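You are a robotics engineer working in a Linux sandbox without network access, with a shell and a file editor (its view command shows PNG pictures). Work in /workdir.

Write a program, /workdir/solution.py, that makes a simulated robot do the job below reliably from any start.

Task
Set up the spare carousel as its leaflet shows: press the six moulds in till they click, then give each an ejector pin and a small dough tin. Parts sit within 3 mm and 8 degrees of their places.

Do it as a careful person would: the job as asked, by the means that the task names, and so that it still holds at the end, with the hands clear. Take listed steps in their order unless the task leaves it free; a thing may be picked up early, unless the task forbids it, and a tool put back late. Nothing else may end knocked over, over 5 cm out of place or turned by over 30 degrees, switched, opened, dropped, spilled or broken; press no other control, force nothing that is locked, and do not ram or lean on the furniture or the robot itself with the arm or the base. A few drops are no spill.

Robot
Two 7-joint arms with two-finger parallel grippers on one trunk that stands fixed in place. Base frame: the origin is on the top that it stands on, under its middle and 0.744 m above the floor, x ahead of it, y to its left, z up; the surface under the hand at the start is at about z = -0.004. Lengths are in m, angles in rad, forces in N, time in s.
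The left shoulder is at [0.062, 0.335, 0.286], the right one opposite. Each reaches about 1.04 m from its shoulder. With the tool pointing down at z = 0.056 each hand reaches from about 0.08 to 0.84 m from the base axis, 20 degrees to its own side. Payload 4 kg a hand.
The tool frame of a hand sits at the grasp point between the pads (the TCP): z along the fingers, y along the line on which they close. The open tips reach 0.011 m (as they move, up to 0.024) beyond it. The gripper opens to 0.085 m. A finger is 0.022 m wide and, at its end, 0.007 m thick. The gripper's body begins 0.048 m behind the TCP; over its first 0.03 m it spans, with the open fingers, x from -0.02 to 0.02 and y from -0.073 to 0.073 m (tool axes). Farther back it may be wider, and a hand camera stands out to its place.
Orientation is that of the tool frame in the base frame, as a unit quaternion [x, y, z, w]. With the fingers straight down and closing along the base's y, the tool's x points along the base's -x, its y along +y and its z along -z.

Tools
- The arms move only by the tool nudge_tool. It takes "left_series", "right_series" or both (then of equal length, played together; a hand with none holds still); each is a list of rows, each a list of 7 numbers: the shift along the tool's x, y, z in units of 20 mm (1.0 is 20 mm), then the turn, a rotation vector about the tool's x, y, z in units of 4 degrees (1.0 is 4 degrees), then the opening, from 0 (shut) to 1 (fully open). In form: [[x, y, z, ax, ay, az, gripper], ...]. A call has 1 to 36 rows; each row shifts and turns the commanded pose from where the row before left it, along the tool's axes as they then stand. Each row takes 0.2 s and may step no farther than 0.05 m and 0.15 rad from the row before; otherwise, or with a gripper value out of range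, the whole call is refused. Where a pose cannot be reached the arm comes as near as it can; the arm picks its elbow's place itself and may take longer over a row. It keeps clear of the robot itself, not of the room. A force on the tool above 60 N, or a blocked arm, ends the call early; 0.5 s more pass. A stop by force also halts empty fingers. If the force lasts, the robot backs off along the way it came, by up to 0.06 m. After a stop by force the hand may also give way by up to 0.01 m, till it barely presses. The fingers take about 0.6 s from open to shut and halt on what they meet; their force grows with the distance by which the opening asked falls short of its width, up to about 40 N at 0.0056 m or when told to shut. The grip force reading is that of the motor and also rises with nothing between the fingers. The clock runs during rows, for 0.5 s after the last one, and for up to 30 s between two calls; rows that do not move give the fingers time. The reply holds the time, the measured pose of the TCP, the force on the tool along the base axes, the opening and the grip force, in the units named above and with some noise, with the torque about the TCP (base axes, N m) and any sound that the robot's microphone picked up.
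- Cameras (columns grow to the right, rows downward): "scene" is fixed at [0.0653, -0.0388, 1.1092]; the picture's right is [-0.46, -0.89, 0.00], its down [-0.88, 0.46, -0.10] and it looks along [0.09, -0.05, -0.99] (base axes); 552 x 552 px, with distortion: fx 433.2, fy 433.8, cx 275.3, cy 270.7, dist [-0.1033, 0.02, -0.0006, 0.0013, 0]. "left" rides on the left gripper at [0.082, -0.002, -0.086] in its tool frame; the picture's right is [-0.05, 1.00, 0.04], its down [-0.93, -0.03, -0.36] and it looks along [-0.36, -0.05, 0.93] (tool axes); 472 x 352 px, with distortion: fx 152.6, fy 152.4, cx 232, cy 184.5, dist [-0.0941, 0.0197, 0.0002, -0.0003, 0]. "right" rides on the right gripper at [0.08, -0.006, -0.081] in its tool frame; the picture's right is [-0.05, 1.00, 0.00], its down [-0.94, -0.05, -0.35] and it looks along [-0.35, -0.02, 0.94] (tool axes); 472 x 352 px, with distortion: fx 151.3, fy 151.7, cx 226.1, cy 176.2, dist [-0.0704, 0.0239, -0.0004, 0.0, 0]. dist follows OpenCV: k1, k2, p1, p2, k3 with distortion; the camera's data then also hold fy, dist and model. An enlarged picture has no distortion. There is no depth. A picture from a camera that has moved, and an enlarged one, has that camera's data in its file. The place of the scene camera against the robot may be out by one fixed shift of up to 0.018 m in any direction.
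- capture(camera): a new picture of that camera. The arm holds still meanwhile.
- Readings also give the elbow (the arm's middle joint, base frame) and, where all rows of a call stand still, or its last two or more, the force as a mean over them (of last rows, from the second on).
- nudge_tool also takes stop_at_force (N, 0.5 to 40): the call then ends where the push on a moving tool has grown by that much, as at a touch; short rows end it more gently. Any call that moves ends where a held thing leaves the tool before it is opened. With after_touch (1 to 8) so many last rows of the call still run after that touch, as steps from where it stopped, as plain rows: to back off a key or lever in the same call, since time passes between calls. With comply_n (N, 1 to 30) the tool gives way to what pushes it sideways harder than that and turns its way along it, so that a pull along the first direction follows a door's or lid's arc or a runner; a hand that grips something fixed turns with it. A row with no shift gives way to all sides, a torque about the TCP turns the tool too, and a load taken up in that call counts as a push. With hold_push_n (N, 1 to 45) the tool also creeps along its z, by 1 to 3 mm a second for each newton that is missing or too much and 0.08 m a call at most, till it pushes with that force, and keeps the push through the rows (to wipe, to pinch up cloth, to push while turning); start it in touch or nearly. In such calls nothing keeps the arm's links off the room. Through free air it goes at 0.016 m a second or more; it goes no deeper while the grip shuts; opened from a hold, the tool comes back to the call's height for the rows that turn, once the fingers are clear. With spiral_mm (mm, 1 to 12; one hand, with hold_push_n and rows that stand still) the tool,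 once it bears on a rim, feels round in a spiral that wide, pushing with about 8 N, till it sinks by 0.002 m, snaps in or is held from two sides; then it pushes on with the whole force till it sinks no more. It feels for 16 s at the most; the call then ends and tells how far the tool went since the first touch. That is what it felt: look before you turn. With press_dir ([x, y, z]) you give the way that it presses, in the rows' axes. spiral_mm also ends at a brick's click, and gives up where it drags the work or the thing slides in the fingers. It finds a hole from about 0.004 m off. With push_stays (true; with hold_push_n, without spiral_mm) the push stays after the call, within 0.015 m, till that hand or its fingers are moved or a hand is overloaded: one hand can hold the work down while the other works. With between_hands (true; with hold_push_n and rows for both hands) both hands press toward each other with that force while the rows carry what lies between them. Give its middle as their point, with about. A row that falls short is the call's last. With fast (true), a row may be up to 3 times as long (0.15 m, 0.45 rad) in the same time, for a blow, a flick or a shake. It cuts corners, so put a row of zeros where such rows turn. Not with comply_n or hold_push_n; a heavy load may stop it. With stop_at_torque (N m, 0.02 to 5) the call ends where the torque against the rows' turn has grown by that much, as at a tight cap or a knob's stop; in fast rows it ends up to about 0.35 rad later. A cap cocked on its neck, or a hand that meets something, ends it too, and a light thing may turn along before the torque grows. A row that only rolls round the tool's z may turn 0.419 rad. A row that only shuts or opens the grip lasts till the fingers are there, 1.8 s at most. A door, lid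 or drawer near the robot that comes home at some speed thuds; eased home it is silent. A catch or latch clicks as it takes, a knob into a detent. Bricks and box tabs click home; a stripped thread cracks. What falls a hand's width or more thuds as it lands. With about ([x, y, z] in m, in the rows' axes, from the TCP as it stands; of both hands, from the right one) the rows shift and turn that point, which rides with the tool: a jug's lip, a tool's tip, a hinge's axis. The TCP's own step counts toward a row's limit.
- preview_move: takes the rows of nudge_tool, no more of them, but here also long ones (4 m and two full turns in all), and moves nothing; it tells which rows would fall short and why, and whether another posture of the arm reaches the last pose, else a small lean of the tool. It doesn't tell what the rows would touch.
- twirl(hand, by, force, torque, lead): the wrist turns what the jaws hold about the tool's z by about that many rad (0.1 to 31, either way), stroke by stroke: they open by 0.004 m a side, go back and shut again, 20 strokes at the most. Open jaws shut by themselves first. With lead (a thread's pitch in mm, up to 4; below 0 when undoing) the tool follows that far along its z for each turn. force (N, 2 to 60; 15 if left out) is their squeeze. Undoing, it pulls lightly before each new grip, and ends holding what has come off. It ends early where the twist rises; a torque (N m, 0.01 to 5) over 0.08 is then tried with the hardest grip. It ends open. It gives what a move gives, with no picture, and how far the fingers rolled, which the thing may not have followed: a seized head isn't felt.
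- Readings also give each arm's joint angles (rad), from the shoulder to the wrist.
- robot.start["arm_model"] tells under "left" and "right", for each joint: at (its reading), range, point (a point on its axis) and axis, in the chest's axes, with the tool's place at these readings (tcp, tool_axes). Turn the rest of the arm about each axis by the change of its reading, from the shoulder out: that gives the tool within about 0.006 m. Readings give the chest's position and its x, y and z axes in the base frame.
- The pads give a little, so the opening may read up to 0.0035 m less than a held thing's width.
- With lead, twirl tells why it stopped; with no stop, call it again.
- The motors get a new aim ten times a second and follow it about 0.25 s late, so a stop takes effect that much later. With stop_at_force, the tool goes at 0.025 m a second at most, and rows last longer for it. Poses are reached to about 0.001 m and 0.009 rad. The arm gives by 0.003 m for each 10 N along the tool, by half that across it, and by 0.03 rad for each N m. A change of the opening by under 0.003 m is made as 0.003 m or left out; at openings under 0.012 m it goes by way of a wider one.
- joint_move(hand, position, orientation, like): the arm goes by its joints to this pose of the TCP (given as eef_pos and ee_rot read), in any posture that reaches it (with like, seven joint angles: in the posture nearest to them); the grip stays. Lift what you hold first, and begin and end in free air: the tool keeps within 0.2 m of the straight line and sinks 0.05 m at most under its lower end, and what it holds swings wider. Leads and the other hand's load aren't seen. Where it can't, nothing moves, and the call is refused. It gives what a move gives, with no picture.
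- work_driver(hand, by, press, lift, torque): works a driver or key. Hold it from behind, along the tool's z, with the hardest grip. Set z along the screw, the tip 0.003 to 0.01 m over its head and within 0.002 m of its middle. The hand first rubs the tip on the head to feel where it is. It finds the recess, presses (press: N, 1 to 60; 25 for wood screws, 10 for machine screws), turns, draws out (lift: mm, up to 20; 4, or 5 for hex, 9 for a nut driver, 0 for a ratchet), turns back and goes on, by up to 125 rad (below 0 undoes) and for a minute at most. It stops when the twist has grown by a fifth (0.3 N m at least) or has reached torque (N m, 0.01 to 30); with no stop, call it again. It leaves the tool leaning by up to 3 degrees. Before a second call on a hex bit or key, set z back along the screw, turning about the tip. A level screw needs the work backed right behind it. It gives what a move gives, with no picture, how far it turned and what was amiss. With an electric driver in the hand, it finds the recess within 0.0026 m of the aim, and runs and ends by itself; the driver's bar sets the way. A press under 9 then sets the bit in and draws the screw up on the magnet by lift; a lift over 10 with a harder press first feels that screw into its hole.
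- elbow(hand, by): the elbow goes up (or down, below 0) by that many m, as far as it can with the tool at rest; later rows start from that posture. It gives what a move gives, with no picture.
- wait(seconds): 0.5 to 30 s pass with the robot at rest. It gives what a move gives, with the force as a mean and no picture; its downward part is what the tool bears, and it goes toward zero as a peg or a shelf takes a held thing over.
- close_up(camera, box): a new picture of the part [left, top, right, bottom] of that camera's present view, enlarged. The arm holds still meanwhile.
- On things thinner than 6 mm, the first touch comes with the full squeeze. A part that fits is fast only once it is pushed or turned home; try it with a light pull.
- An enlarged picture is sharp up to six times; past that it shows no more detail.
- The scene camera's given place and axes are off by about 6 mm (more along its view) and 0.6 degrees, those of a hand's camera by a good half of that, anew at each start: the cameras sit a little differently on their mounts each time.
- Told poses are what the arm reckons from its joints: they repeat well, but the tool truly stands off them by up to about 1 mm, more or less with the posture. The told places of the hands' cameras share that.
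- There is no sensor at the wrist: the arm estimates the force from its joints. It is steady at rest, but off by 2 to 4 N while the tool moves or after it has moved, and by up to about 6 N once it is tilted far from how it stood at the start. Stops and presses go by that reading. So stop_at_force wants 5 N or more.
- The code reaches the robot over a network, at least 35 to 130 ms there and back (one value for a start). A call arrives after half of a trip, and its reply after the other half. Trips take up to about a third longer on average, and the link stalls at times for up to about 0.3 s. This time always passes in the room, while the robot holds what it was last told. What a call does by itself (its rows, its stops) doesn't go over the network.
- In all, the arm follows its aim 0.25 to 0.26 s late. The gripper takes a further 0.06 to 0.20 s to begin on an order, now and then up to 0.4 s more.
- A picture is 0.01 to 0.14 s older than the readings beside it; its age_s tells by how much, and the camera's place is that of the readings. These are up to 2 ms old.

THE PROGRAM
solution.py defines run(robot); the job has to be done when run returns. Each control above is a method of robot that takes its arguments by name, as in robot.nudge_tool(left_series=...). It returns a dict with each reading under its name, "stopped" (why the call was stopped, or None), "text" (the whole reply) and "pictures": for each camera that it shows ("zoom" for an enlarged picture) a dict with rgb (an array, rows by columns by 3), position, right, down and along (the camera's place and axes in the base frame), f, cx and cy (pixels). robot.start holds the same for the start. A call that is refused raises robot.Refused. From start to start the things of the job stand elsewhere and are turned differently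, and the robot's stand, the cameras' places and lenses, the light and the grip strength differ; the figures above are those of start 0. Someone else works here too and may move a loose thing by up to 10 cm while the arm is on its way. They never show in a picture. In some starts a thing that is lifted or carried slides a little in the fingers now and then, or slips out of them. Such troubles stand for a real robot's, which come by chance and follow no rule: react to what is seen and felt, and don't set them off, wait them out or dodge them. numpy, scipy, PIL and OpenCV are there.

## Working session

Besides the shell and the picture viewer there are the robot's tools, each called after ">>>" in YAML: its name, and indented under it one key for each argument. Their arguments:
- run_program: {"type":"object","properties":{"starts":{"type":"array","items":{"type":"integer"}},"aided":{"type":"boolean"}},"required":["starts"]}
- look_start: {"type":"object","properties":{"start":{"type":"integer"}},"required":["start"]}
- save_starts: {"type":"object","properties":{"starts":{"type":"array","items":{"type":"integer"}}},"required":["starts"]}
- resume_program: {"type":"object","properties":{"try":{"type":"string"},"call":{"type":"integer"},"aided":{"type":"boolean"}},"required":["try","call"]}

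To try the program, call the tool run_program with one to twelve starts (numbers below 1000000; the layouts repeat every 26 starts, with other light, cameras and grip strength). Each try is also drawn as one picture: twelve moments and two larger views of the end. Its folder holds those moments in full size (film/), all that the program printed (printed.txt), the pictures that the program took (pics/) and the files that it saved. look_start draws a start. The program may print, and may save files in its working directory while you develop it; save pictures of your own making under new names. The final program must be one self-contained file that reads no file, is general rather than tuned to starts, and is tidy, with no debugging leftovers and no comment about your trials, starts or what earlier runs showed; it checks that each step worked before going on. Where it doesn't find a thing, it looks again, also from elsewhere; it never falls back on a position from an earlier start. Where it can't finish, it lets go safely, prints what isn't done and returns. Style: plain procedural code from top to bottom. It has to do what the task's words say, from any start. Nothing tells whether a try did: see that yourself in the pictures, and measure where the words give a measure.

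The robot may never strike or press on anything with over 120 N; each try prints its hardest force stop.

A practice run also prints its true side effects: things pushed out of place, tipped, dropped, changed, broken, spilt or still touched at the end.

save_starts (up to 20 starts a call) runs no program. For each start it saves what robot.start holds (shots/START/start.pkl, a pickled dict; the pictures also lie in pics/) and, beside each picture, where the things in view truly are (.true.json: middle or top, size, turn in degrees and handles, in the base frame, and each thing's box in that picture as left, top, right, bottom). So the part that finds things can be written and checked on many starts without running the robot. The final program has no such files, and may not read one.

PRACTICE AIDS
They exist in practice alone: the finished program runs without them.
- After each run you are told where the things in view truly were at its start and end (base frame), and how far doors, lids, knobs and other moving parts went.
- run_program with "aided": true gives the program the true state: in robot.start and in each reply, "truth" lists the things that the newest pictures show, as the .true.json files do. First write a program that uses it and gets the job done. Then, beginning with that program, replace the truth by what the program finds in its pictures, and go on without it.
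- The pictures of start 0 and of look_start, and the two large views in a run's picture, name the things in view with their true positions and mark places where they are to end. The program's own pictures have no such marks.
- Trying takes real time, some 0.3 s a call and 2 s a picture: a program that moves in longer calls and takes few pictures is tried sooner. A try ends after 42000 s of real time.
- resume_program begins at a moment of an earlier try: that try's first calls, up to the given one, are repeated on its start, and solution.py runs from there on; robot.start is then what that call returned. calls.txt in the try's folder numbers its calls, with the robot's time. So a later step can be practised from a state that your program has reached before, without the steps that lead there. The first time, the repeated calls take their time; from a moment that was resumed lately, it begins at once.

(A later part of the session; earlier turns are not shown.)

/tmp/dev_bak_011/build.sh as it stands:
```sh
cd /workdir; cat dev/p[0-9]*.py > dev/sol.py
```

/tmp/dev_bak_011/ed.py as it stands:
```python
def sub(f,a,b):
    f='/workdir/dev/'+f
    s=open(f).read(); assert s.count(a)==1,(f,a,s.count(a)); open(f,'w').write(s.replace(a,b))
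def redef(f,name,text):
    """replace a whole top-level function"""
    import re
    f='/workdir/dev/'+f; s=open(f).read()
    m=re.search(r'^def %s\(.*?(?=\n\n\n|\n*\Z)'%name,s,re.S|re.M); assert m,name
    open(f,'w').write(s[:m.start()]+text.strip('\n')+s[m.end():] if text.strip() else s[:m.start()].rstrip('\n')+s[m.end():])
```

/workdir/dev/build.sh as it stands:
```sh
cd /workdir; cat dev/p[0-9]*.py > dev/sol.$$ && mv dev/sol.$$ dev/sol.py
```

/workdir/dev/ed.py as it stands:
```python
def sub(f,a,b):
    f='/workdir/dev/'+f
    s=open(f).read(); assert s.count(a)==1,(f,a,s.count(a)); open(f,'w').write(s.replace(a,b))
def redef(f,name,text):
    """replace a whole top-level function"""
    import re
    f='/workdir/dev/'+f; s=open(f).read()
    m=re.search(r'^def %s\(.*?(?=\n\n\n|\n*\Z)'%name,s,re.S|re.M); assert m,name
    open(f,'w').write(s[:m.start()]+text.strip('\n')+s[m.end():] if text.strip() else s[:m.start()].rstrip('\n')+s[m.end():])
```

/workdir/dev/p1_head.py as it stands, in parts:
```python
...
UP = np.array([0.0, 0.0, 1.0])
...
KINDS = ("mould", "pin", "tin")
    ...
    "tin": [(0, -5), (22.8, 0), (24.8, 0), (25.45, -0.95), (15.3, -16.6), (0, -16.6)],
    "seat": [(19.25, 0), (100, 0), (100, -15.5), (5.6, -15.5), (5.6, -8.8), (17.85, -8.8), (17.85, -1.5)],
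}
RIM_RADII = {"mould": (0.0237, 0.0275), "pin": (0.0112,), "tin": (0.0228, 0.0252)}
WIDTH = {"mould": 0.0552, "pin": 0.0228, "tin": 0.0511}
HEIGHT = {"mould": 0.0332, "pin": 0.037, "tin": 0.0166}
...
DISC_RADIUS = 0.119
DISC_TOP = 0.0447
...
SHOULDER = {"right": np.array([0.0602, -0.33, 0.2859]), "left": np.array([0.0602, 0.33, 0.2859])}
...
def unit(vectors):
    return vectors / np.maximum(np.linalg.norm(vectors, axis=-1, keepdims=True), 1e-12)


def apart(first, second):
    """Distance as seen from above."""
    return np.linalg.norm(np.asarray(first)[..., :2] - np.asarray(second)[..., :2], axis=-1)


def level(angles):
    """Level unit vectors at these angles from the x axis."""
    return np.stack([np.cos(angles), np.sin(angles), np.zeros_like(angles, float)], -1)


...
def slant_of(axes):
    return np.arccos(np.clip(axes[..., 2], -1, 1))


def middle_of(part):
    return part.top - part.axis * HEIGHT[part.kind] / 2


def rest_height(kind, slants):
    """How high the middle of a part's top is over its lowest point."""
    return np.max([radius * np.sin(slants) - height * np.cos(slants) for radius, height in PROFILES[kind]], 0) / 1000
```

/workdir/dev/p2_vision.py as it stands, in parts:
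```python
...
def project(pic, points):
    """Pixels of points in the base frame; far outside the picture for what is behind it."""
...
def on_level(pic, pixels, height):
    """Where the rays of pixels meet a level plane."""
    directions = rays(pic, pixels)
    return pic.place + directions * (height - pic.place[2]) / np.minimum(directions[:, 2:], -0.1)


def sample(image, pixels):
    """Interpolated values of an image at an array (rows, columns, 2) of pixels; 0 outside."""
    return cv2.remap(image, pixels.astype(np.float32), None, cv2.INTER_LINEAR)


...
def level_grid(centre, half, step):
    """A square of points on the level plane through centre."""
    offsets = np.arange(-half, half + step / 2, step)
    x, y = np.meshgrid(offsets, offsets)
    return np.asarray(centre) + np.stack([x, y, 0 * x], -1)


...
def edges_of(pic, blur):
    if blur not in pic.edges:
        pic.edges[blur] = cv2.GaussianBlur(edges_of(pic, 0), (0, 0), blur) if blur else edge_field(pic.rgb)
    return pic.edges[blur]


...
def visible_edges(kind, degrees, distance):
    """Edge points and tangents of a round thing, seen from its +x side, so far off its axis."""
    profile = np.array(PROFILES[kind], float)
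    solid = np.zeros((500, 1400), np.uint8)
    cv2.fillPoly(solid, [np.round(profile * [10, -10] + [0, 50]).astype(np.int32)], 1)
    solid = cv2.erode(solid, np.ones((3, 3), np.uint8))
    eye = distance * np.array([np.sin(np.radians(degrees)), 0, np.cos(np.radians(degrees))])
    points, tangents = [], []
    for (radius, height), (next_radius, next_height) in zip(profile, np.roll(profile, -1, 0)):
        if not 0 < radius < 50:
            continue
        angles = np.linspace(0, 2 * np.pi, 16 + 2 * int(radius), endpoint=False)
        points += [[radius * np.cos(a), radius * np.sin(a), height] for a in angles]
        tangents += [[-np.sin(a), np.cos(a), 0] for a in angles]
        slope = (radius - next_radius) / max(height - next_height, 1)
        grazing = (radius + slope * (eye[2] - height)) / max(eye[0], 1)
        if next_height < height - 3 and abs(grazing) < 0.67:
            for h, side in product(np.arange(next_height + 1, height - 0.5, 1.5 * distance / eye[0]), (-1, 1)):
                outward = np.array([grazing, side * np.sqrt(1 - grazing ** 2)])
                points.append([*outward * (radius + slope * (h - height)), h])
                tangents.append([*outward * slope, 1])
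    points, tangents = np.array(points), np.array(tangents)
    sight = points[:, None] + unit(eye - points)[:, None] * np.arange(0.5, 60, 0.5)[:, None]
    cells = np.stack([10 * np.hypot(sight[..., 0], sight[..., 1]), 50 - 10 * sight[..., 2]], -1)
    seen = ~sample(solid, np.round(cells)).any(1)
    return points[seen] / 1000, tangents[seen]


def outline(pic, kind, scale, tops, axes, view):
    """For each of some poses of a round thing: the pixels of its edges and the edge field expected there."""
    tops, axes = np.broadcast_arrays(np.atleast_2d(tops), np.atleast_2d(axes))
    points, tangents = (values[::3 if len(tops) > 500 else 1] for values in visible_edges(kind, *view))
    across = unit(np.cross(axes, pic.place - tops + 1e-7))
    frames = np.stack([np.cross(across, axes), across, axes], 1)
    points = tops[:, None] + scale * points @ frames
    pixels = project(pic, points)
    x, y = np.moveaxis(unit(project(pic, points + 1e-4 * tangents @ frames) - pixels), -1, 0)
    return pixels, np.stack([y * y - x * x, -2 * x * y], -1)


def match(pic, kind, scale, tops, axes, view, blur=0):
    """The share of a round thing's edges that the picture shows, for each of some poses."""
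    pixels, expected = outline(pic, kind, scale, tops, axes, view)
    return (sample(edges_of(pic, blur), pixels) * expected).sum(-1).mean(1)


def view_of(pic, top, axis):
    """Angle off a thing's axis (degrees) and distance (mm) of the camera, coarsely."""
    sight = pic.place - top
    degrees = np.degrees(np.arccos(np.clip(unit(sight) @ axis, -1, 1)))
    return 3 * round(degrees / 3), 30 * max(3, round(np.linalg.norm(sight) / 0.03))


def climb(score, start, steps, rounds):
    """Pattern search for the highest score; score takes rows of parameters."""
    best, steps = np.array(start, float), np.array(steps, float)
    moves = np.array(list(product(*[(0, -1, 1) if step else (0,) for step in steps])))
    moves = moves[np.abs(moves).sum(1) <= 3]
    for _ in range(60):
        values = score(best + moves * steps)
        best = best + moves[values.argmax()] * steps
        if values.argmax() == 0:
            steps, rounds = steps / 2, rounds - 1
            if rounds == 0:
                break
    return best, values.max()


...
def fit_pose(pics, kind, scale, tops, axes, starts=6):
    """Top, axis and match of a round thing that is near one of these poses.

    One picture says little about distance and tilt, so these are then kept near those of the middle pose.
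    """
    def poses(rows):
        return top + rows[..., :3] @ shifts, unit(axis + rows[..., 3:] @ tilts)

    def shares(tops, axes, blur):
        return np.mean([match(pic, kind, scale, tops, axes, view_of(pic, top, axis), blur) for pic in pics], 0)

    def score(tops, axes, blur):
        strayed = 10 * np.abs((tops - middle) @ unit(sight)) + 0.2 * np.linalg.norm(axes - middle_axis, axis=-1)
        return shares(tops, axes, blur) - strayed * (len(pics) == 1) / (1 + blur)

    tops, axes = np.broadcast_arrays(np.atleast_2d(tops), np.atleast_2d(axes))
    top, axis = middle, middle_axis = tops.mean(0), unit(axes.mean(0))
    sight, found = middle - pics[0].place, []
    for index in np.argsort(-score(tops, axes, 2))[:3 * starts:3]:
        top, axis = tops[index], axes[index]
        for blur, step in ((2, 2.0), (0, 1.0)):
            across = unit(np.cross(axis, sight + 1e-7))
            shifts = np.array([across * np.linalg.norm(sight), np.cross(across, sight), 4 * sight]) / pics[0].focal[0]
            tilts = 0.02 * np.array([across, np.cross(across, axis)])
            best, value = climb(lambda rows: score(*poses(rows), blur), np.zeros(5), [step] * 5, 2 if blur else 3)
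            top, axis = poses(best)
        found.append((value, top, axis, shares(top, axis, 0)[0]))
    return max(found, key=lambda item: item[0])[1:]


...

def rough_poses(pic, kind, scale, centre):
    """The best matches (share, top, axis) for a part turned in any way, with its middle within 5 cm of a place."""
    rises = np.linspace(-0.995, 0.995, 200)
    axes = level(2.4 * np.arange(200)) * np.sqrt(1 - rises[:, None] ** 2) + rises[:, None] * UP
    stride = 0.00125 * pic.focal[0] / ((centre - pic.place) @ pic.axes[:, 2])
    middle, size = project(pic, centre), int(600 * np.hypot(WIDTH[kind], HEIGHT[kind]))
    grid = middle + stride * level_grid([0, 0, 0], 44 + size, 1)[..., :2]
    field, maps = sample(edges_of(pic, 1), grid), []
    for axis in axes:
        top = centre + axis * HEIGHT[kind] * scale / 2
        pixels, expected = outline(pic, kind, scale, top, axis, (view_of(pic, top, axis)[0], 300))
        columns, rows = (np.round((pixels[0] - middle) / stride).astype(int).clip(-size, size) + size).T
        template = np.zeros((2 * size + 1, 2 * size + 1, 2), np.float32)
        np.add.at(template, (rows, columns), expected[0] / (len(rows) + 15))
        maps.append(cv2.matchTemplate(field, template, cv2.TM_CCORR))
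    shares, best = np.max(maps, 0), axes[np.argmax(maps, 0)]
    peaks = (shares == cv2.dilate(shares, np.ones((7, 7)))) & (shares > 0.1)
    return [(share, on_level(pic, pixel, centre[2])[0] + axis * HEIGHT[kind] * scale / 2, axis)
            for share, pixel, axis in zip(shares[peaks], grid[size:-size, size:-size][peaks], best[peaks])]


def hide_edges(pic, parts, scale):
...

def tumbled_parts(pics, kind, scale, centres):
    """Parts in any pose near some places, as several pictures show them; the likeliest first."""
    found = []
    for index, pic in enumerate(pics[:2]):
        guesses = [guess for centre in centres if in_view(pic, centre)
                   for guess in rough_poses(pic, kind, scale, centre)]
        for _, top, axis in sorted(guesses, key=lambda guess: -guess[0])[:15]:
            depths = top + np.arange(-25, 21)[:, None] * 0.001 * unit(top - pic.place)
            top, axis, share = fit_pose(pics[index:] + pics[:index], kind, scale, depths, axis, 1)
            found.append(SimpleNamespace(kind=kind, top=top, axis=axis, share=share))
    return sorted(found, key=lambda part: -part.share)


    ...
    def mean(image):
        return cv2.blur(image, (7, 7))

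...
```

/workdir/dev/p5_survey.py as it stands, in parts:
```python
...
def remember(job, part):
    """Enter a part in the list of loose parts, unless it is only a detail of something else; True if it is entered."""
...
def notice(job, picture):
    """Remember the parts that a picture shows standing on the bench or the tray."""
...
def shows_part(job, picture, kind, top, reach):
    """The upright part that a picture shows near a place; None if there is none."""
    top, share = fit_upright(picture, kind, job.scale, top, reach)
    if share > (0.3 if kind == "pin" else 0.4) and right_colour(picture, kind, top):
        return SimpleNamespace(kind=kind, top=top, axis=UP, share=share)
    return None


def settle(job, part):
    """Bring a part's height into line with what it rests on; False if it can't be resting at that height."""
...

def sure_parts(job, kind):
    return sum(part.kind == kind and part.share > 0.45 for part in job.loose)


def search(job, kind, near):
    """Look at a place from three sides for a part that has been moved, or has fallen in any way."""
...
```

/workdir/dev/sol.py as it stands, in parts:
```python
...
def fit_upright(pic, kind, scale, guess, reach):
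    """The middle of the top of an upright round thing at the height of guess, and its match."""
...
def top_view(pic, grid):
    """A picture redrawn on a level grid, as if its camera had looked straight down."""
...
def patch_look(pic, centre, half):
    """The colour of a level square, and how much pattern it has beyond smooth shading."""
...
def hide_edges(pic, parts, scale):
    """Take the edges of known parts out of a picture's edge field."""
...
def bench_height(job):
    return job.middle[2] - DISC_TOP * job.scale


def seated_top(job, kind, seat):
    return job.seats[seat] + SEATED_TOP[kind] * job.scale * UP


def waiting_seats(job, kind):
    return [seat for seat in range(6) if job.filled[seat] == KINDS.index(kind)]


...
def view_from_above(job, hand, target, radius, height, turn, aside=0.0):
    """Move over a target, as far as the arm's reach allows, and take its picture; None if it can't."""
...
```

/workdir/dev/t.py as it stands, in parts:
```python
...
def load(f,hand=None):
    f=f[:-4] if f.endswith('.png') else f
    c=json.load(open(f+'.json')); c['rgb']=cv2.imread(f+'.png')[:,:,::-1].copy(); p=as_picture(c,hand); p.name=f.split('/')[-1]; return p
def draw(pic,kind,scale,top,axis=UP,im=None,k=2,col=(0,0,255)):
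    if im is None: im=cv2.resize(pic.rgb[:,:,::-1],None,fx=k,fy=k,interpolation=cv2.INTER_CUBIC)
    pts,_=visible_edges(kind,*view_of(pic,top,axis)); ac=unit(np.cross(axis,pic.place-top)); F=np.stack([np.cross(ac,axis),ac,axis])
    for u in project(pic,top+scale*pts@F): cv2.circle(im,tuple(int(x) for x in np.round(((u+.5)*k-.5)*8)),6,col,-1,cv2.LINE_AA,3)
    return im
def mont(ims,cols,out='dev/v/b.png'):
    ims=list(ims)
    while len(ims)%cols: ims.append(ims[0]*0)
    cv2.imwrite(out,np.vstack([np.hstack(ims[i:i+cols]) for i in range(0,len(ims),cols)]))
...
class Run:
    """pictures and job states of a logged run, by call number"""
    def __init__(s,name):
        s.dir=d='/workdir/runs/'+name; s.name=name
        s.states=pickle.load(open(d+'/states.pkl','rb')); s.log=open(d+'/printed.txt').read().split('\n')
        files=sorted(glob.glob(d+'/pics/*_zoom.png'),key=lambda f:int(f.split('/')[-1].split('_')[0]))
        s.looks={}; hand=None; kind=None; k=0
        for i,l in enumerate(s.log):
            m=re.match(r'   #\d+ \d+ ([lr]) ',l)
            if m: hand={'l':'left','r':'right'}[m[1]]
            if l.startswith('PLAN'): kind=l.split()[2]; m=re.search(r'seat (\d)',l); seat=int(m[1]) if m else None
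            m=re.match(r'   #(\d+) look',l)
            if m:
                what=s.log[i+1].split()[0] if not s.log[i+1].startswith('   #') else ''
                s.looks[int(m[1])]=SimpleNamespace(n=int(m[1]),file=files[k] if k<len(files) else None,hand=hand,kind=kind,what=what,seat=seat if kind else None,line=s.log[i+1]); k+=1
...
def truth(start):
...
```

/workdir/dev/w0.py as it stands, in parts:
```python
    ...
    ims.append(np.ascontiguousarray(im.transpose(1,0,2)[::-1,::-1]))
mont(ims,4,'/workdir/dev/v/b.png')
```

```bash
cd /workdir/dev; python3 - <<'EOF'
from ed import *
redef('p2_vision.py','rough_poses','''def rough_poses(pic, kind, scale, centre):
    """Tops and axes at which a part roughly matches, turned in any way and with its middle within 5 cm of a place."""
    rises = np.linspace(-0.995, 0.995, 200)
    axes = level(2.4 * np.arange(200)) * np.sqrt(1 - rises[:, None] ** 2) + rises[:, None] * UP
    stride = 0.00125 * pic.focal[0] / ((centre - pic.place) @ pic.axes[:, 2])
    middle, size = project(pic, centre), int(600 * np.hypot(WIDTH[kind], HEIGHT[kind]))
    grid = middle + stride * level_grid([0, 0, 0], 44 + size, 1)[..., :2]
    field, maps = sample(edges_of(pic, 1), grid), []
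    for axis in axes:
        top = centre + axis * HEIGHT[kind] * scale / 2
        pixels, expected = outline(pic, kind, scale, top, axis, (view_of(pic, top, axis)[0], 300))
        columns, rows = (np.round((pixels[0] - middle) / stride).astype(int).clip(-size, size) + size).T
        template = np.zeros((2 * size + 1, 2 * size + 1, 2), np.float32)
        np.add.at(template, (rows, columns), expected[0] / (len(rows) + 15))
        maps.append(cv2.matchTemplate(field, template, cv2.TM_CCORR))
    for some_maps, some_axes in zip(np.split(np.array(maps), [40, 160]), np.split(axes, [40, 160])):
        shares = some_maps.max(0)
        peaks = (shares == cv2.dilate(shares, np.ones((11, 11)))) & (shares > 0.1)
        for pixel, axis in zip(grid[size:-size, size:-size][peaks], some_axes[some_maps.argmax(0)[peaks]]):
            yield on_level(pic, pixel, centre[2])[0] + axis * HEIGHT[kind] * scale / 2, axis
''')
redef('p2_vision.py','tumbled_parts','''def tumbled_parts(pics, kind, scale, centres, bench):
    """Parts in any pose near some places, as several pictures show them; the likeliest first."""
    guesses, tried, found = [], [], []
    for pic, centre in product(pics, centres):
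        for top, axis in rough_poses(pic, kind, scale, centre):
            tops = top + np.arange(-24, 21, 2)[:, None] * 0.001 * unit(top - pic.place)
            shares = joint_match(pics, kind, scale, tops, axis, 1)
            shares *= tops[:, 2] > bench + rest_height(kind, slant_of(axis)) * scale - 0.006
            guesses.append((shares.max(), tops[shares.argmax()], axis))
    for _, top, axis in sorted(guesses, key=lambda guess: -guess[0]):
        if len(tried) < 20 and not any(apart(top, other) < 0.006 and axis @ way > 0.8 for other, way in tried):
            tried.append((top, axis))
            top, axis, share = fit_pose(pics, kind, scale, top, axis)
            found.append(SimpleNamespace(kind=kind, top=top, axis=axis, share=share))
    return sorted(found, key=lambda part: -part.share)
''')
sub('p2_vision.py','''def climb(score''','''def joint_match(pics, kind, scale, tops, axes, blur=0):
    """The mean match in several pictures, for poses that are near to one another."""
    top, axis = np.reshape(tops, (-1, 3)).mean(0), unit(np.reshape(axes, (-1, 3)).mean(0))
    return np.mean([match(pic, kind, scale, tops, axes, view_of(pic, top, axis), blur) for pic in pics], 0)


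def climb(score''')
sub('p2_vision.py','''    def shares(tops, axes, blur):
        return np.mean([match(pic, kind, scale, tops, axes, view_of(pic, top, axis), blur) for pic in pics], 0)

''','')
sub('p2_vision.py','return shares(tops, axes, blur) - strayed','return joint_match(pics, kind, scale, tops, axes, blur) - strayed')
sub('p2_vision.py','shares(top, axis, 0)[0]))','joint_match(pics, kind, scale, top, axis)[0]))')
sub('p2_vision.py','    top, axis = middle, middle_axis = tops.mean(0), unit(axes.mean(0))','    middle, middle_axis = tops.mean(0), unit(axes.mean(0))')
sub('p2_vision.py','if not 0 < radius < 50:','if not 0 < radius < 125:')
sub('p1_head.py','''    "seat": [(19.25, 0), (100, 0), (100, -15.5), (5.6, -15.5), (5.6, -8.8), (17.85, -8.8), (17.85, -1.5)],
''','''    "seat": [(19.25, 0), (130, 0), (130, -15.5), (5.6, -15.5), (5.6, -8.8), (17.85, -8.8), (17.85, -1.5)],
    "disc": [(0, 10), (10.2, 10), (10.2, 3), (16, 3), (16, 0), (119, 0), (119, -15.5), (0, -15.5)],
''')
EOF
cat > ds.py <<'EOF'
"""searches of logged runs with their truth"""
from t import *
def searches(name):
    R=Run(name); T=pickle.load(open(R.dir+'/truth.pkl','rb')) if os.path.exists(R.dir+'/truth.pkl') else {}
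    for l in R.log:
        if l.startswith('SEARCH'): a=int(l.split()[1][1:]); kind=l.split()[2]; near=np.array(l.split('[')[1].split(']')[0].split(),float)
        if l.startswith('FOUND'):
            b=int(l.split()[1][1:]); ns=[n for n in R.looks if a<n<=b]
            if len(ns)<2: continue
            tr={}
            for n in ns:
                t=T.get(n) or []
                for x in (t if isinstance(t,list) else t.get('things',[])):
                    if x['name'].endswith(kind): tr[tuple(x['centre'])]=x.get('tilt')
            yield R,ns,kind,near,tr
if __name__=='__main__':
    for d in sorted(glob.glob('../runs/%s_*'%sys.argv[1])):
        for R,ns,kind,near,tr in searches(d.split('/')[-1]): print(R.name,ns,kind,near[:2],{k:v for k,v in tr.items() if v})
EOF
python3 ds.py 012
```

```text
012_start10 [415, 417, 419] pin [ 0.2724 -0.2011] {(0.277, -0.191, 0.052): 75}
012_start10 [421, 423, 425] pin [ 0.2724 -0.2011] {(0.277, -0.191, 0.052): 75}
012_start10 [427, 429, 431] pin [ 0.3179 -0.2069] {(0.277, -0.191, 0.052): 75}
012_start10 [517, 519, 521] tin [0.1387 0.0929] {}
012_start10 [534, 536, 538] tin [0.1484 0.0668] {}
012_start10 [553, 555, 557] tin [0.1487 0.0661] {}
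012_start10 [572, 574, 576] tin [ 0.3995 -0.2358] {}
012_start12 [182, 184, 187] mould [0.5771 0.0563] {}
012_start12 [296, 298, 301] mould [0.5771 0.0563] {}
012_start12 [303, 305, 307] mould [ 0.2975 -0.2773] {}
012_start13 [346, 349, 352] pin [ 0.0475 -0.1595] {(0.084, -0.183, 0.002): 75}
012_start13 [382, 384, 386] pin [ 0.4881 -0.0588] {(0.084, -0.183, 0.002): 75}
012_start13 [427, 429, 431] pin [ 0.4881 -0.0588] {(0.084, -0.183, 0.002): 75}
012_start13 [433, 435, 437] pin [ 0.2788 -0.2737] {(0.084, -0.183, 0.002): 75}
012_start20 [292, 294, 296] pin [0.4474 0.5512] {}
012_start20 [303, 305, 307] pin [0.4493 0.5457] {}
012_start20 [337, 339, 341] pin [0.5795 0.2321] {(0.613, 0.172, 0.004): 75}
012_start20 [355, 358, 361] pin [0.6184 0.161 ] {(0.646, 0.122, 0.016): 180}
012_start20 [433, 436, 439] pin [0.6184 0.161 ] {(0.646, 0.122, 0.016): 180}
012_start20 [441, 443, 445] pin [ 0.3276 -0.0532] {(0.646, 0.122, 0.016): 180}
012_start3 [274, 276, 278] pin [ 0.1706 -0.636 ] {(0.188, -0.687, 0.018): 180}
012_start3 [339, 341, 343] pin [ 0.1706 -0.636 ] {(0.188, -0.687, 0.018): 180}
012_start3 [345, 347, 349] pin [ 0.3985 -0.6604] {(0.188, -0.687, 0.018): 180}
012_start3 [359, 361, 363] tin [ 0.2503 -0.8518] {}
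```

```bash
cd /workdir/dev; python3 - <<'EOF'
from ed import *
sub('p1_head.py','(0, 10), (10.2, 10), (10.2, 3), (16, 3), (16, 0), (119, 0)','(0, 11), (12, 11), (12, 3), (18.5, 3), (18.5, 0), (119, 0)')
redef('p5_survey.py','sure_parts','''def newcomers(job, kind, near, known):
    """The loose parts around a place that stand where none of the known parts did."""
    return [part for part in job.loose if part.kind == kind and part.share > 0.42 and apart(part.top, near) < 0.2
            and not any(apart(part.top, other.top) < 0.015 for other in known)]


def find_fallen(job, kind, pics, near):
    """The part, turned in any way, that some pictures of a place show besides all that is known; or None."""
    views = [top_view(pic, level_grid(near, 0.24, 0.0009)) for pic in pics]
    fixed = [SimpleNamespace(kind=name, top=seated_top(job, name, seat), axis=UP)
             for seat in range(6) for name in KINDS[:job.filled[seat]] or ["seat"]]
    for view in views:
        hide_edges(view, job.loose + fixed + [SimpleNamespace(kind="disc", top=job.middle, axis=UP)], job.scale)
    centres = level_grid(near + 0.015 * UP, 0.1, 0.1).reshape(-1, 3)
    over_disc = centres[apart(centres, job.middle) < DISC_RADIUS + 0.06] + DISC_TOP * UP
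    for part in tumbled_parts(views, kind, job.scale, [*centres, *over_disc], near[2]):
        if part.share > 0.3 and settle(job, part) and remember(job, part):
            return part
    return None
''')
redef('p5_survey.py','search','''def search(job, kind, near, known):
    """Look at a place from three sides for a part that has been moved, or has fallen in any way."""
    hand = min(job.camera_error, key=lambda hand: abs(apart(near, SHOULDER[hand]) - 0.42) + 0.1 * (hand in job.parked))
    near = np.r_[near[:2], bench_height(job)]
    pics = list(filter(None, (view_from_above(job, hand, near, 0.15, 0.24, turn) for turn in (-1.6, 0, 1.6))))
    for picture in pics:
        notice(job, picture)
    for seat in waiting_seats(job, kind):
        parts = list(filter(None, (shows_part(job, pic, kind, seated_top(job, kind, seat), 0.002) for pic in pics)))
        if len(parts) > 1:
            remember(job, max(parts, key=lambda part: part.share))
    if len(pics) > 1 and not newcomers(job, kind, near, known):
        find_fallen(job, kind, pics, near)
''')
EOF
cat > s2.py <<'EOF'
"""run the any-pose detector on logged searches: python3 s2.py RUN part(0|1)"""
from ds import *
_t=tumbled_parts; out=[]
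jobs=[x for d in sorted(glob.glob('../runs/%s'%sys.argv[1])) for x in searches(d.split('/')[-1])]
for R,ns,kind,near,tr in jobs[int(sys.argv[2])::2]:
    job=R.job(ns[0]); pics=[R.pic(n) for n in ns]; job.loose=[p for p in job.loose if p.axis[2]==1]
    for p in pics: notice(job,p)
    found=[]; t0=time.time()
    def tp(*a): found.extend(_t(*a)); return []
    S.tumbled_parts=tp; near=np.r_[near[:2],bench_height(job)]
    S.find_fallen(job,kind,pics,near)
    out.append((R.name,ns,kind,near,tr,found,time.time()-t0))
pickle.dump(out,open('/tmp/s2_%s.pkl'%sys.argv[2],'wb'))
EOF
cat > s3.py <<'EOF'
from ds import *
ims=[]
for name,ns,kind,near,tr,found,dt in sorted(sum((pickle.load(open('/tmp/s2_%d.pkl'%i,'rb')) for i in (0,1)),[]),key=lambda x:x[:2]):
    R=Run(name); job=R.job(ns[0]); o=[]
    for p in found:
        ok=any(np.linalg.norm(middle_of(p)-c)<0.012 and abs(np.degrees(slant_of(p.axis))-t)<20 for c,t in tr.items())
        st=settle(job,p)
        if ok or st and len(o)<4: o.append('%s%.2f%s(%d,%d,%d s%d)'%('*'*ok,p.share,'' if st else 'x',*p.top*1000,np.degrees(slant_of(p.axis))))
    print(name[4:],ns[0],kind,'%.0fs'%dt,[(t,round(apart(c,near),2)) for c,t in tr.items() if t].__repr__().replace('np.float64',''),*o)
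EOF
(OMP_NUM_THREADS=1 python3 s2.py '012_*' 0 & OMP_NUM_THREADS=1 python3 s2.py '012_*' 1; wait); python3 s3.py
```

```text
start10 415 pin 37s [(75, (0.01))] *0.28(291,-177,57 s73) *0.26(292,-179,56 s75) 0.23(274,-194,44 s95) 0.23(274,-194,44 s95)
start10 421 pin 42s [(75, (0.01))] *0.26(293,-179,56 s74) *0.26(292,-179,56 s75) 0.26(274,-194,43 s85) 0.26(274,-193,42 s85)
start10 427 pin 44s [(75, (0.04))] *0.26(291,-177,58 s72) 0.24(487,-270,15 s63) 0.24(487,-269,16 s62) 0.22(273,-194,43 s99)
start10 517 tin 28s [] 0.38(201,-23,20 s108) 0.38(192,-24,20 s108) 0.38(192,-24,20 s108) 0.38(216,-21,20 s108)
start10 534 tin 29s [] 0.36(184,-29,20 s68) 0.36(200,-26,26 s68) 0.36(201,-26,25 s68) 0.36(201,-27,20 s67)
start10 553 tin 29s [] 0.37(184,-30,20 s68) 0.36(222,-24,20 s68) 0.36(223,-26,20 s67) 0.36(223,-26,20 s67)
start10 572 tin 44s [] 0.29(496,-304,27 s108) 0.29(495,-303,28 s108)
start12 182 mould 38s [] 0.22(713,38,29 s73)
start12 296 mould 31s [] 0.25(717,33,30 s67) 0.21(711,36,39 s73)
start12 303 mould 55s [] 0.29(248,-160,33 s101) 0.28(330,-140,34 s101) 0.28(293,-150,35 s101) 0.27(275,-154,35 s101)
start13 346 pin 23s [(75, (0.04))] *0.35x(96,-192,9 s59) 0.26(60,-279,17 s69) 0.24(80,-184,5 s95) 0.22(82,-102,31 s10)
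start13 382 pin 33s [(75, (0.42))] 0.28(580,-127,0 s94) 0.28(580,-127,0 s94) 0.28(475,-185,0 s92) 0.26(540,-119,5 s93)
start13 427 pin 30s [(75, (0.42))] 0.26(538,-118,5 s93) 0.25(468,-193,5 s86) 0.24(478,-176,1 s98) 0.20(483,-161,11 s80)
start13 433 pin 36s [(75, (0.21))] 0.25(436,-332,13 s64) 0.25(436,-327,13 s64) 0.25(439,-313,13 s64) 0.23(429,-325,19 s64)
start20 292 pin 26s [] 0.43(460,625,45 s14) 0.41(459,624,45 s27) 0.35(362,401,-5 s159) 0.32(475,702,33 s24)
start20 303 pin 23s [] 0.45(460,625,44 s12) 0.32(362,400,-4 s155) 0.24(403,628,7 s106) 0.24(375,623,13 s150)
start20 337 pin 21s [(75, (0.07))] *0.32(623,154,9 s74) 0.28(563,100,6 s111) *0.27x(620,155,7 s56) 0.21(440,373,4 s127)
start20 355 pin 22s [(180, (0.05))] *0.46(644,121,-4 s179) 0.31(763,147,15 s64) 0.31(766,159,15 s64) 0.30(501,82,7 s106)
start20 433 pin 22s [(180, (0.05))] *0.47(644,120,-4 s179) 0.32(768,163,11 s63) 0.31(767,168,15 s64) 0.31(764,151,15 s64)
start20 441 pin 27s [(180, (0.36))] 0.23(507,-93,15 s64) 0.22(328,-224,13 s67) 0.21(275,-230,13 s68) 0.14(195,-56,53 s72)
start3 274 pin 26s [(180, (0.05))] *0.52(189,-686,-1 s177) 0.33(263,-527,11 s77) 0.28(264,-527,10 s103) 0.27(279,-564,11 s84)
start3 339 pin 27s [(180, (0.05))] *0.33(189,-687,0 s168) 0.31(263,-527,11 s77) 0.28(265,-570,15 s103) 0.27(263,-525,10 s103)
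start3 345 pin 32s [(180, (0.21))] 0.23(573,-660,24 s64) 0.21(577,-677,18 s64) 0.14(263,-555,14 s139) 0.14(253,-534,27 s67)
start3 359 tin 31s [] 0.43(291,-814,25 s73) 0.43(291,-814,25 s73) 0.42(351,-850,25 s73) 0.39(355,-847,25 s72) *0.28(358,-912,20 s18) *0.27(358,-911,20 s18)
```

```bash
cd /workdir/dev; cat > s4.py <<'EOF'
from ds import *
ims=[]
def show(pic,kind,scale,top,axis,half=0.028):
    px,ex=outline(pic,kind,scale,top,axis,view_of(pic,top,axis)); v=(sample(edges_of(pic,0),px)*ex).sum(-1)[0]
    c=project(pic,top-axis*HEIGHT[kind]/2); h=half*pic.focal[0]/((top-pic.place)@pic.axes[:,2]); k=190/h
    M=np.array([[k,0,190-k*c[0]],[0,k,190-k*c[1]]]); im=cv2.warpAffine(pic.rgb[:,:,::-1],M,(380,380),flags=cv2.INTER_CUBIC)
    for u,s in zip(px[0],v): cv2.circle(im,tuple(int(x) for x in np.round((M@np.r_[u,1])*8)),10,(0,255,0) if s>.45 else (0,255,255) if s>.2 else (0,0,255),-1,cv2.LINE_AA,3)
    cv2.putText(im,'%.2f'%v.mean(),(3,14),0,.5,(255,0,0),1); return im
if __name__=='__main__':
  for r,ns,top,mid in (('012_start20',(337,339,341,347),(0.6235,0.154,0.009),(0.613,0.172,0.004)),('012_start10',(415,417,419,429),(0.291,-0.177,0.057),(0.277,-0.191,0.052)),('012_start13',(346,349,352,342),(0.096,-0.193,0.007),(0.084,-0.183,0.002))):
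    R=Run(r); job=R.job(ns[0]); pics=[R.pic(n) for n in ns]; top=np.array(top); axis=unit(top-mid)
    top,axis,sh=fit_pose(pics[:3],'pin',job.scale,top,axis); print(top,axis,sh,np.degrees(slant_of(axis)))
    for p in pics:
        t,a,s=fit_pose([p],'pin',job.scale,level_grid(top,0.003,0.0005).reshape(-1,3),axis); ims.append(show(p,'pin',job.scale,t,a))
  mont(ims,4,'/workdir/dev/v/b.png')
EOF
python3 s4.py
```

```text
[0.6239 0.1526 0.0015] [ 0.4606 -0.8731  0.1597] 0.2794517419177242 80.81131749929787
[ 0.2913 -0.177   0.0534] [0.7343 0.6235 0.2685] 0.2607246267601176 74.42706287693392
[ 0.0985 -0.1939  0.0059] [ 0.7934 -0.5494  0.262 ] 0.3659138956774357 74.81118650662496
```

View /workdir/dev/v/b.png

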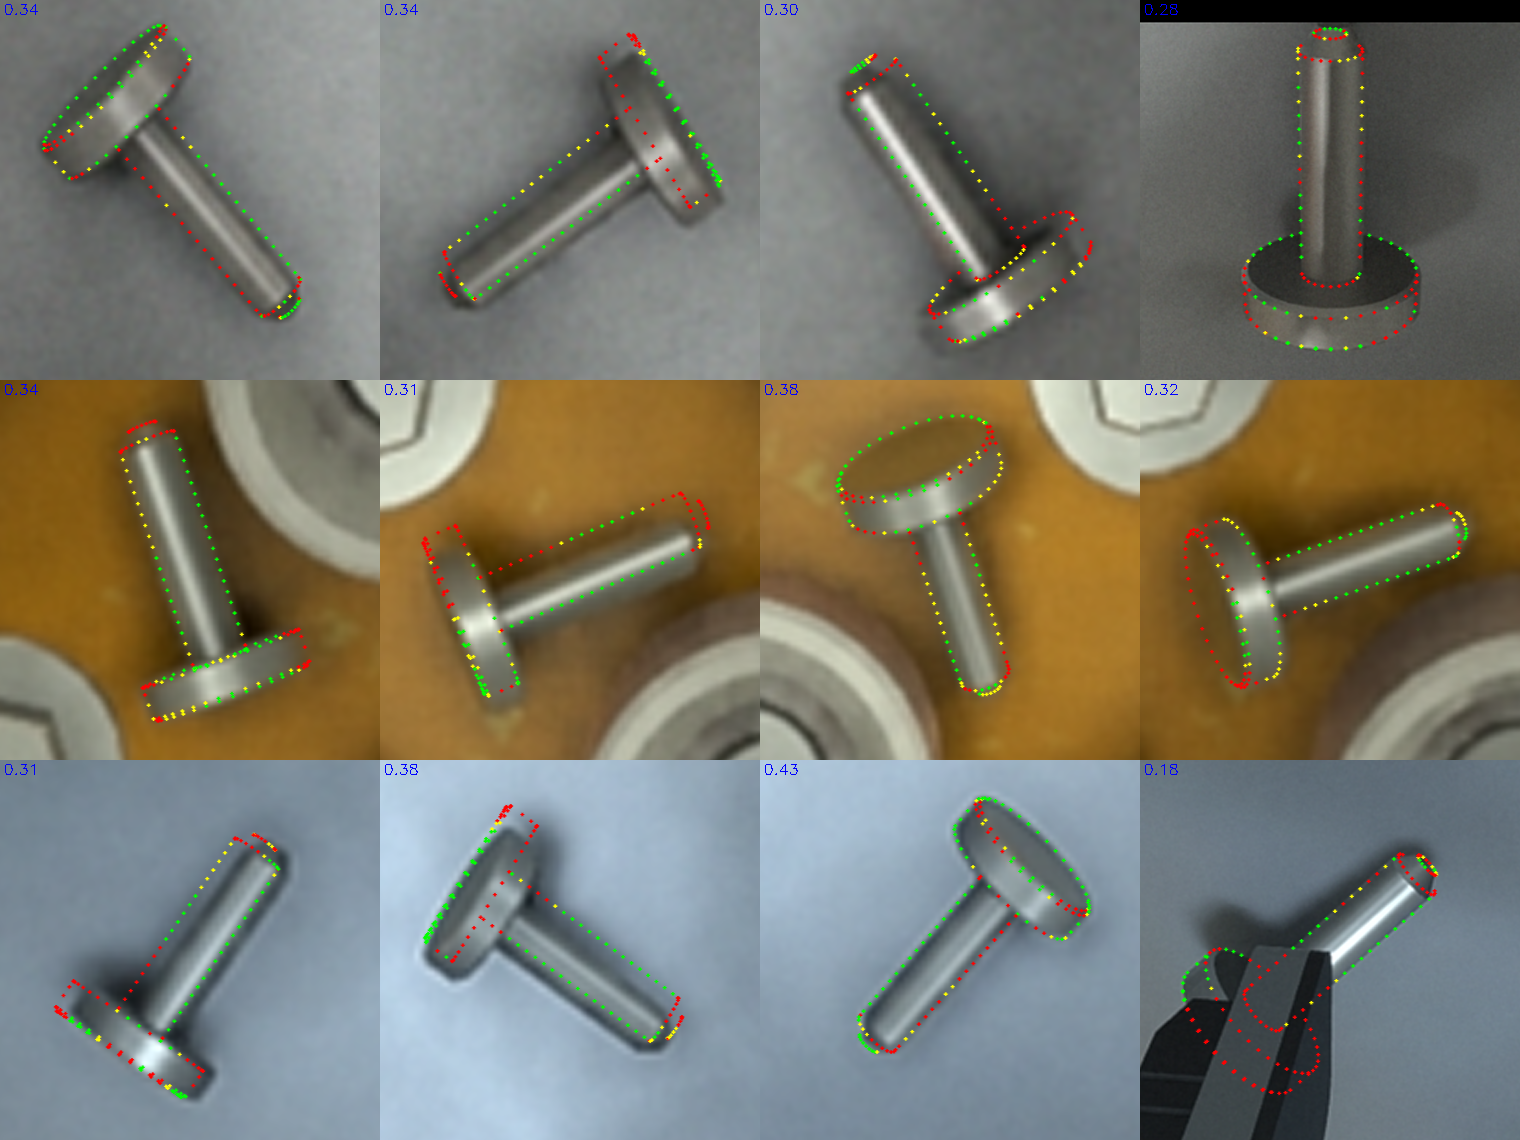

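```bash
cd /workdir/dev; python3 - <<'EOF'
from ed import *
sub('p2_vision.py','''    return points[seen] / 1000, tangents[seen]
''','''    points, tangents = points[seen], tangents[seen]
    flat = distance * unit(points - eye)
    weights = 1 / (1 - np.linalg.norm(flat[:, None] - flat, axis=-1) / 2).clip(0).sum(1)
    return points / 1000, tangents, weights / weights.mean()
''')
sub('p2_vision.py','"""Edge points and tangents of a round thing,','"""Edge points of a round thing, with their tangents and weights,')
sub('p2_vision.py','    points, tangents = (values[::3','    points, tangents, weights = (values[::3')
sub('p2_vision.py','np.stack([y * y - x * x, -2 * x * y], -1)\n','np.stack([y * y - x * x, -2 * x * y], -1) * weights[:, None]\n')
sub('t.py','pts,_=visible_edges','pts,*_=visible_edges')
EOF
python3 s4.py
```

```text
[0.6235 0.1546 0.008 ] [ 0.4601 -0.8461  0.269 ] 0.39684631043919705 74.3946002624526
[ 0.2912 -0.1777  0.0551] [0.7302 0.6324 0.2584] 0.3545046992566146 75.0238874658634
[ 0.0986 -0.1937  0.006 ] [ 0.7976 -0.5455  0.2572] 0.42192987307666563 75.09380472543891
```

```bash
cd /workdir/dev; cat > s3.py <<'EOF'
from ds import *
def feats(pics,job,p):
    V=[];A=[];W=[]
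    for pic in pics:
        px,ex=outline(pic,p.kind,job.scale,p.top,p.axis,view_of(pic,p.top,p.axis)); V.append((sample(edges_of(pic,0),px)*ex).sum(-1)[0]); A.append(ex[0])
    bal=[]
    for v,e in zip(V,A):
        D=level(np.arange(12)*np.pi/6)[:,:2]; w=np.linalg.norm(e,axis=1); m=(unit(e)@D.T<0.5); bal.append(((v@m)/(w@m+1e-9)).min())
    pts=p.top-np.linspace(.2,.8,7)[:,None]*p.axis*HEIGHT[p.kind]*job.scale
    col=np.array([sample(pic.rgb,project(pic,pts[None]))[0] for pic in pics],float); g=np.median(col.min(-1)/(col.max(-1)+1))
    return np.mean(bal),g
if __name__=='__main__':
  for name,ns,kind,near,tr,found,dt in sorted(sum((pickle.load(open('/tmp/s2_%d.pkl'%i,'rb')) for i in (0,1)),[]),key=lambda x:x[:2]):
    R=Run(name); job=R.job(ns[0]); o=[]; pics=[R.pic(n) for n in ns]; seen=[]
    for p in found: p.f=feats(pics,job,p)
    for p in sorted(found,key=lambda p:-min(p.f[0],p.share)):
        ok=any(np.linalg.norm(middle_of(p)-c)<0.012 and abs(np.degrees(slant_of(p.axis))-t)<20 for c,t in tr.items())
        st=settle(job,p)
        if any(apart(p.top,q.top)<.01 and p.axis@q.axis>.9 for q in seen): continue
        seen.append(p)
        if ok or st and len(o)<3: o.append('%s%.2f/%.2f/g%.1f%s(%d,%d,%d s%d)'%('*'*ok,p.share,*p.f,'' if st else 'x',*p.top*1000,np.degrees(slant_of(p.axis))))
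    print(name[4:],ns[0],kind,'%.0fs'%dt,[(t,round(apart(c,near),2)) for c,t in tr.items() if t].__repr__().replace('np.float64',''),*o)
EOF
(OMP_NUM_THREADS=1 python3 s2.py '012_*' 0 & OMP_NUM_THREADS=1 python3 s2.py '012_*' 1; wait); python3 s3.py
```

```text
start10 415 pin 38s [(75, (0.01))] *0.33/0.26/g0.7(292,-179,57 s74) 0.17/0.11/g0.4(162,-75,6 s112) 0.16/0.11/g0.4(164,-63,3 s137)
start10 421 pin 35s [(75, (0.01))] *0.33/0.25/g0.6(293,-179,57 s74) 0.20/0.11/g0.7(288,-178,38 s121) 0.16/0.09/g0.4(164,-63,3 s135)
start10 427 pin 39s [(75, (0.04))] *0.31/0.26/g0.9(291,-177,57 s73) 0.20/0.13/g0.5(293,-181,72 s102) 0.20/0.02/g0.2(271,-191,49 s79)
start10 517 tin 27s [] 0.23/0.25/g0.4(146,67,-1 s172) 0.22/0.06/g0.9(38,25,22 s87) 0.28/0.05/g0.9(7,35,20 s63)
start10 534 tin 26s [] 0.22/0.31/g0.4(152,60,19 s32) 0.24/0.02/g0.9(33,29,10 s132) 0.35/-0.03/g0.5(199,-25,16 s104)
start10 553 tin 22s [] 0.28/-0.06/g0.9(200,-30,15 s67)
start10 572 tin 52s [] 0.29/0.08/g0.3(521,-164,27 s73) 0.33/0.04/g0.8(487,-242,22 s96) 0.30/-0.03/g0.8(504,-156,27 s70)
start12 182 mould 40s [] 0.16/-0.02/g0.8(538,202,27 s61) 0.15/-0.03/g0.8(550,181,21 s111) 0.11/-0.05/g0.7(584,190,31 s61)
start12 296 mould 46s []
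start12 303 mould 67s [] 0.22/0.02/g0.5(323,-138,22 s107) 0.14/0.02/g0.9(351,-143,31 s58) 0.21/0.01/g0.6(263,-156,32 s101)
start13 346 pin 36s [(75, (0.04))] *0.39/0.30/g0.9(96,-195,6 s75) 0.20/0.15/g0.4(82,-102,30 s14) 0.24/0.11/g0.8(9,-282,11 s85)
start13 382 pin 41s [(75, (0.42))] 0.19/0.12/g0.9(499,-130,17 s109) 0.20/0.11/g0.9(492,-164,8 s171) 0.16/0.10/g0.9(494,-119,8 s72)
start13 427 pin 32s [(75, (0.42))] 0.27/0.18/g0.6(497,-149,45 s7) 0.19/0.13/g0.9(499,-130,17 s109) 0.21/0.12/g0.9(493,-164,7 s171)
start13 433 pin 43s [(75, (0.21))] 0.15/0.07/g0.0(431,-386,2 s128) 0.09/0.02/g0.8(201,-435,21 s60) 0.17/-0.04/g0.8(409,-285,91 s64)
start20 292 pin 32s [] 0.45/0.33/g0.9(459,625,44 s16) 0.36/0.30/g0.4(362,401,-5 s158) 0.28/0.13/g1.0(380,524,22 s79)
start20 303 pin 29s [] 0.55/0.48/g0.9(445,548,48 s0) 0.26/0.22/g0.2(362,399,4 s133) 0.27/0.14/g1.0(380,524,21 s80)
start20 337 pin 30s [(75, (0.07))] *0.41/0.32/g0.9(623,154,10 s73) 0.26/0.23/g0.3(440,374,2 s144) 0.17/0.09/g1.0(619,157,8 s80)
start20 355 pin 32s [(180, (0.05))] *0.46/0.41/g0.9(644,121,-4 s179) 0.27/0.23/g0.5(503,97,7 s105) 0.27/0.21/g0.5(498,64,7 s104)
start20 433 pin 28s [(180, (0.05))] *0.46/0.40/g0.9(643,121,-4 s179) 0.25/0.21/g0.5(498,64,7 s105) 0.26/0.20/g0.5(503,97,7 s106)
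start20 441 pin 45s [(180, (0.36))] 0.15/0.02/g0.4(207,102,8 s75) 0.11/0.01/g0.4(209,104,3 s104) 0.17/-0.03/g1.0(278,-229,13 s67)
start3 274 pin 37s [(180, (0.05))] *0.51/0.46/g1.0(188,-685,-1 s177) 0.30/0.22/g0.4(255,-568,9 s105) 0.29/0.22/g0.4(250,-535,21 s85)
start3 339 pin 42s [(180, (0.05))] *0.50/0.45/g1.0(188,-685,-1 s177) 0.29/0.22/g0.4(250,-535,21 s85) 0.30/0.19/g0.4(254,-568,9 s105)
start3 345 pin 45s [(180, (0.21))] 0.15/0.09/g0.3(259,-560,2 s131) 0.15/0.09/g0.3(258,-571,26 s69) 0.16/0.09/g0.3(252,-533,25 s67)
start3 359 tin 35s [] *0.25/0.29/g0.4(356,-912,20 s17) 0.25/0.25/g0.4(357,-912,18 s161) 0.24/0.24/g0.4(218,-936,0 s176) *0.20/0.19/g0.4(219,-932,15 s18)
```

```bash
cd /workdir/dev; cat > rg.py <<'EOF'
"""shares of upright parts in logged looks, old against new; depth by size"""
from t import *
D={}
for d in sorted(glob.glob('../runs/'+sys.argv[1])):
    R=Run(d.split('/')[-1]); part=None
    for i,l in enumerate(R.log):
        if l.startswith('PLAN') and 'NONE' not in l: top=np.array(l.split('[')[2].split(']')[0].split(),float); k=0; fallen=l.count('[')>2
        m=re.match(r'   #(\d+) look',l)
        if not m or R.looks[int(m[1])].what not in('AGAIN','SEATED') or fallen: continue
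        L=R.looks[int(m[1])]; job=R.job(L.n); pic=R.pic(L.n)
        if 'GONE' in L.line: continue
        old=float(L.line.split()[-1]); k+=1
        t=top if L.what=='AGAIN' else seated_top(job,L.kind,L.seat)
        t,s=fit_upright(pic,L.kind,job.scale,t,0.006)
        dz=np.arange(-10,10.1,0.25)*0.001; ray=(t-pic.place)/(t-pic.place)[2]
        h=dz[match(pic,L.kind,job.scale,t+dz[:,None]*ray,UP,view_of(pic,t,UP)).argmax()]
        D.setdefault((L.kind,L.what+(str(k) if L.what=='AGAIN' else '')),[]).append((old,s,h*1000,patch_look(pic,t,0.24*WIDTH[L.kind])[1]))
for k,v in sorted(D.items()):
    v=np.array(v); print(k,len(v),*['%s %s'%(n,np.quantile(v[:,i],[0,.05,.5,.95,1]).round(2)) for i,n in enumerate(('old','new','dz','pat'))])
EOF
python3 rg.py '012_*'
```

```text
('mould', 'AGAIN1') 36 old [0.6  0.61 0.66 0.68 0.7 ] new [0.61 0.62 0.66 0.69 0.7 ] dz [-1.25 -1.06 -0.5   0.25  0.5 ] pat [0.15 0.16 0.2  0.25 0.28]
('mould', 'AGAIN2') 35 old [0.54 0.59 0.62 0.67 0.67] new [0.55 0.59 0.64 0.68 0.68] dz [-1.25 -1.08 -0.25  0.25  0.25] pat [0.14 0.15 0.19 0.24 0.28]
('mould', 'SEATED') 1 old [0.66 0.66 0.66 0.66 0.66] new [0.68 0.68 0.68 0.68 0.68] dz [0.75 0.75 0.75 0.75 0.75] pat [0.2 0.2 0.2 0.2 0.2]
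('pin', 'AGAIN1') 36 old [0.43 0.44 0.6  0.72 0.73] new [0.41 0.47 0.61 0.72 0.73] dz [-6.   -5.25 -1.25  4.81  5.75] pat [0.   0.01 0.01 0.03 0.03]
('pin', 'AGAIN2') 33 old [0.45 0.49 0.59 0.64 0.65] new [0.48 0.51 0.6  0.66 0.67] dz [-0.75 -0.25  0.5   2.    3.  ] pat [0.   0.01 0.01 0.02 0.03]
('pin', 'SEATED') 31 old [0.4  0.54 0.59 0.65 0.66] new [0.36 0.49 0.61 0.65 0.67] dz [-2.5   0.    1.25  1.88  2.25] pat [0.   0.   0.01 0.03 0.04]
('tin', 'AGAIN1') 35 old [0.58 0.63 0.72 0.78 0.8 ] new [0.64 0.67 0.74 0.8  0.82] dz [-4.   -3.58  0.5   1.32  1.5 ] pat [0.02 0.02 0.03 0.03 0.04]
('tin', 'AGAIN2') 34 old [0.67 0.69 0.75 0.8  0.83] new [0.69 0.72 0.77 0.82 0.84] dz [-3.5  -3.5   0.25  1.    1.25] pat [0.02 0.02 0.03 0.04 0.06]
('tin', 'SEATED') 31 old [0.66 0.66 0.75 0.8  0.82] new [0.7  0.7  0.77 0.82 0.82] dz [0.5  0.62 1.25 2.25 2.75] pat [0.02 0.02 0.03 0.03 0.04]
```

```bash
cd /workdir/dev; cat > n0.py <<'EOF'
from t import *
R=Run('012_start13'); job=R.job(378); pic=R.pic(378); t,s=fit_upright(pic,'pin',job.scale,np.array([.491,-.059,.031]),.018); print(t,s,patch_look(pic,t,.24*WIDTH['pin']))
R=Run('012_start20')
for n in (288,292,294,296,299):
    if n in R.looks: job=R.job(n); pic=R.pic(n); t,s=fit_upright(pic,'pin',job.scale,np.array([.447,.551,.036]),.018); print('nozzle',t,s,patch_look(pic,t,.24*WIDTH['pin']))
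V=[]
for r in ('012_start13','012_start20','012_start10','012_start3','012_start1','012_start12'):
    R=Run(r)
    for n,L in R.looks.items():
        if L.what=='AIM' and L.kind=='pin':
            job=R.job(n); pic=R.pic(n); t,s=fit_upright(pic,'pin',job.scale,seated_top(job,'pin',L.seat),.005); V.append((s,patch_look(pic,t,.24*WIDTH['pin'])[1]))
print(np.quantile(V,[0,.05,.5,1],axis=0))
EOF
python3 n0.py
```

```text
[ 0.4916 -0.0587  0.031 ] 0.5025604019736991 (array([108., 120., 122.], dtype=float32), np.float64(0.05293348104787942))
nozzle [0.4358 0.5463 0.036 ] 0.3503270293777658 (array([39., 40., 37.], dtype=float32), np.float64(0.08299985816221392))
nozzle [0.4439 0.5507 0.036 ] 0.5720158908203471 (array([63., 64., 65.], dtype=float32), np.float64(0.07287538344927792))
nozzle [0.443 0.548 0.036] 0.5627093476698407 (array([40., 42., 39.], dtype=float32), np.float64(0.050864333773353705))
nozzle [0.4496 0.5463 0.036 ] 0.555910286621309 (array([44., 44., 43.], dtype=float32), np.float64(0.032139080670770245))
nozzle [0.4354 0.5526 0.036 ] 0.46101559673060594 (array([37., 38., 35.], dtype=float32), np.float64(0.08113989434712535))
[[0.2451 0.0956]
 [0.3697 0.1295]
 [0.4179 0.167 ]
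 [0.5207 0.232 ]]
```

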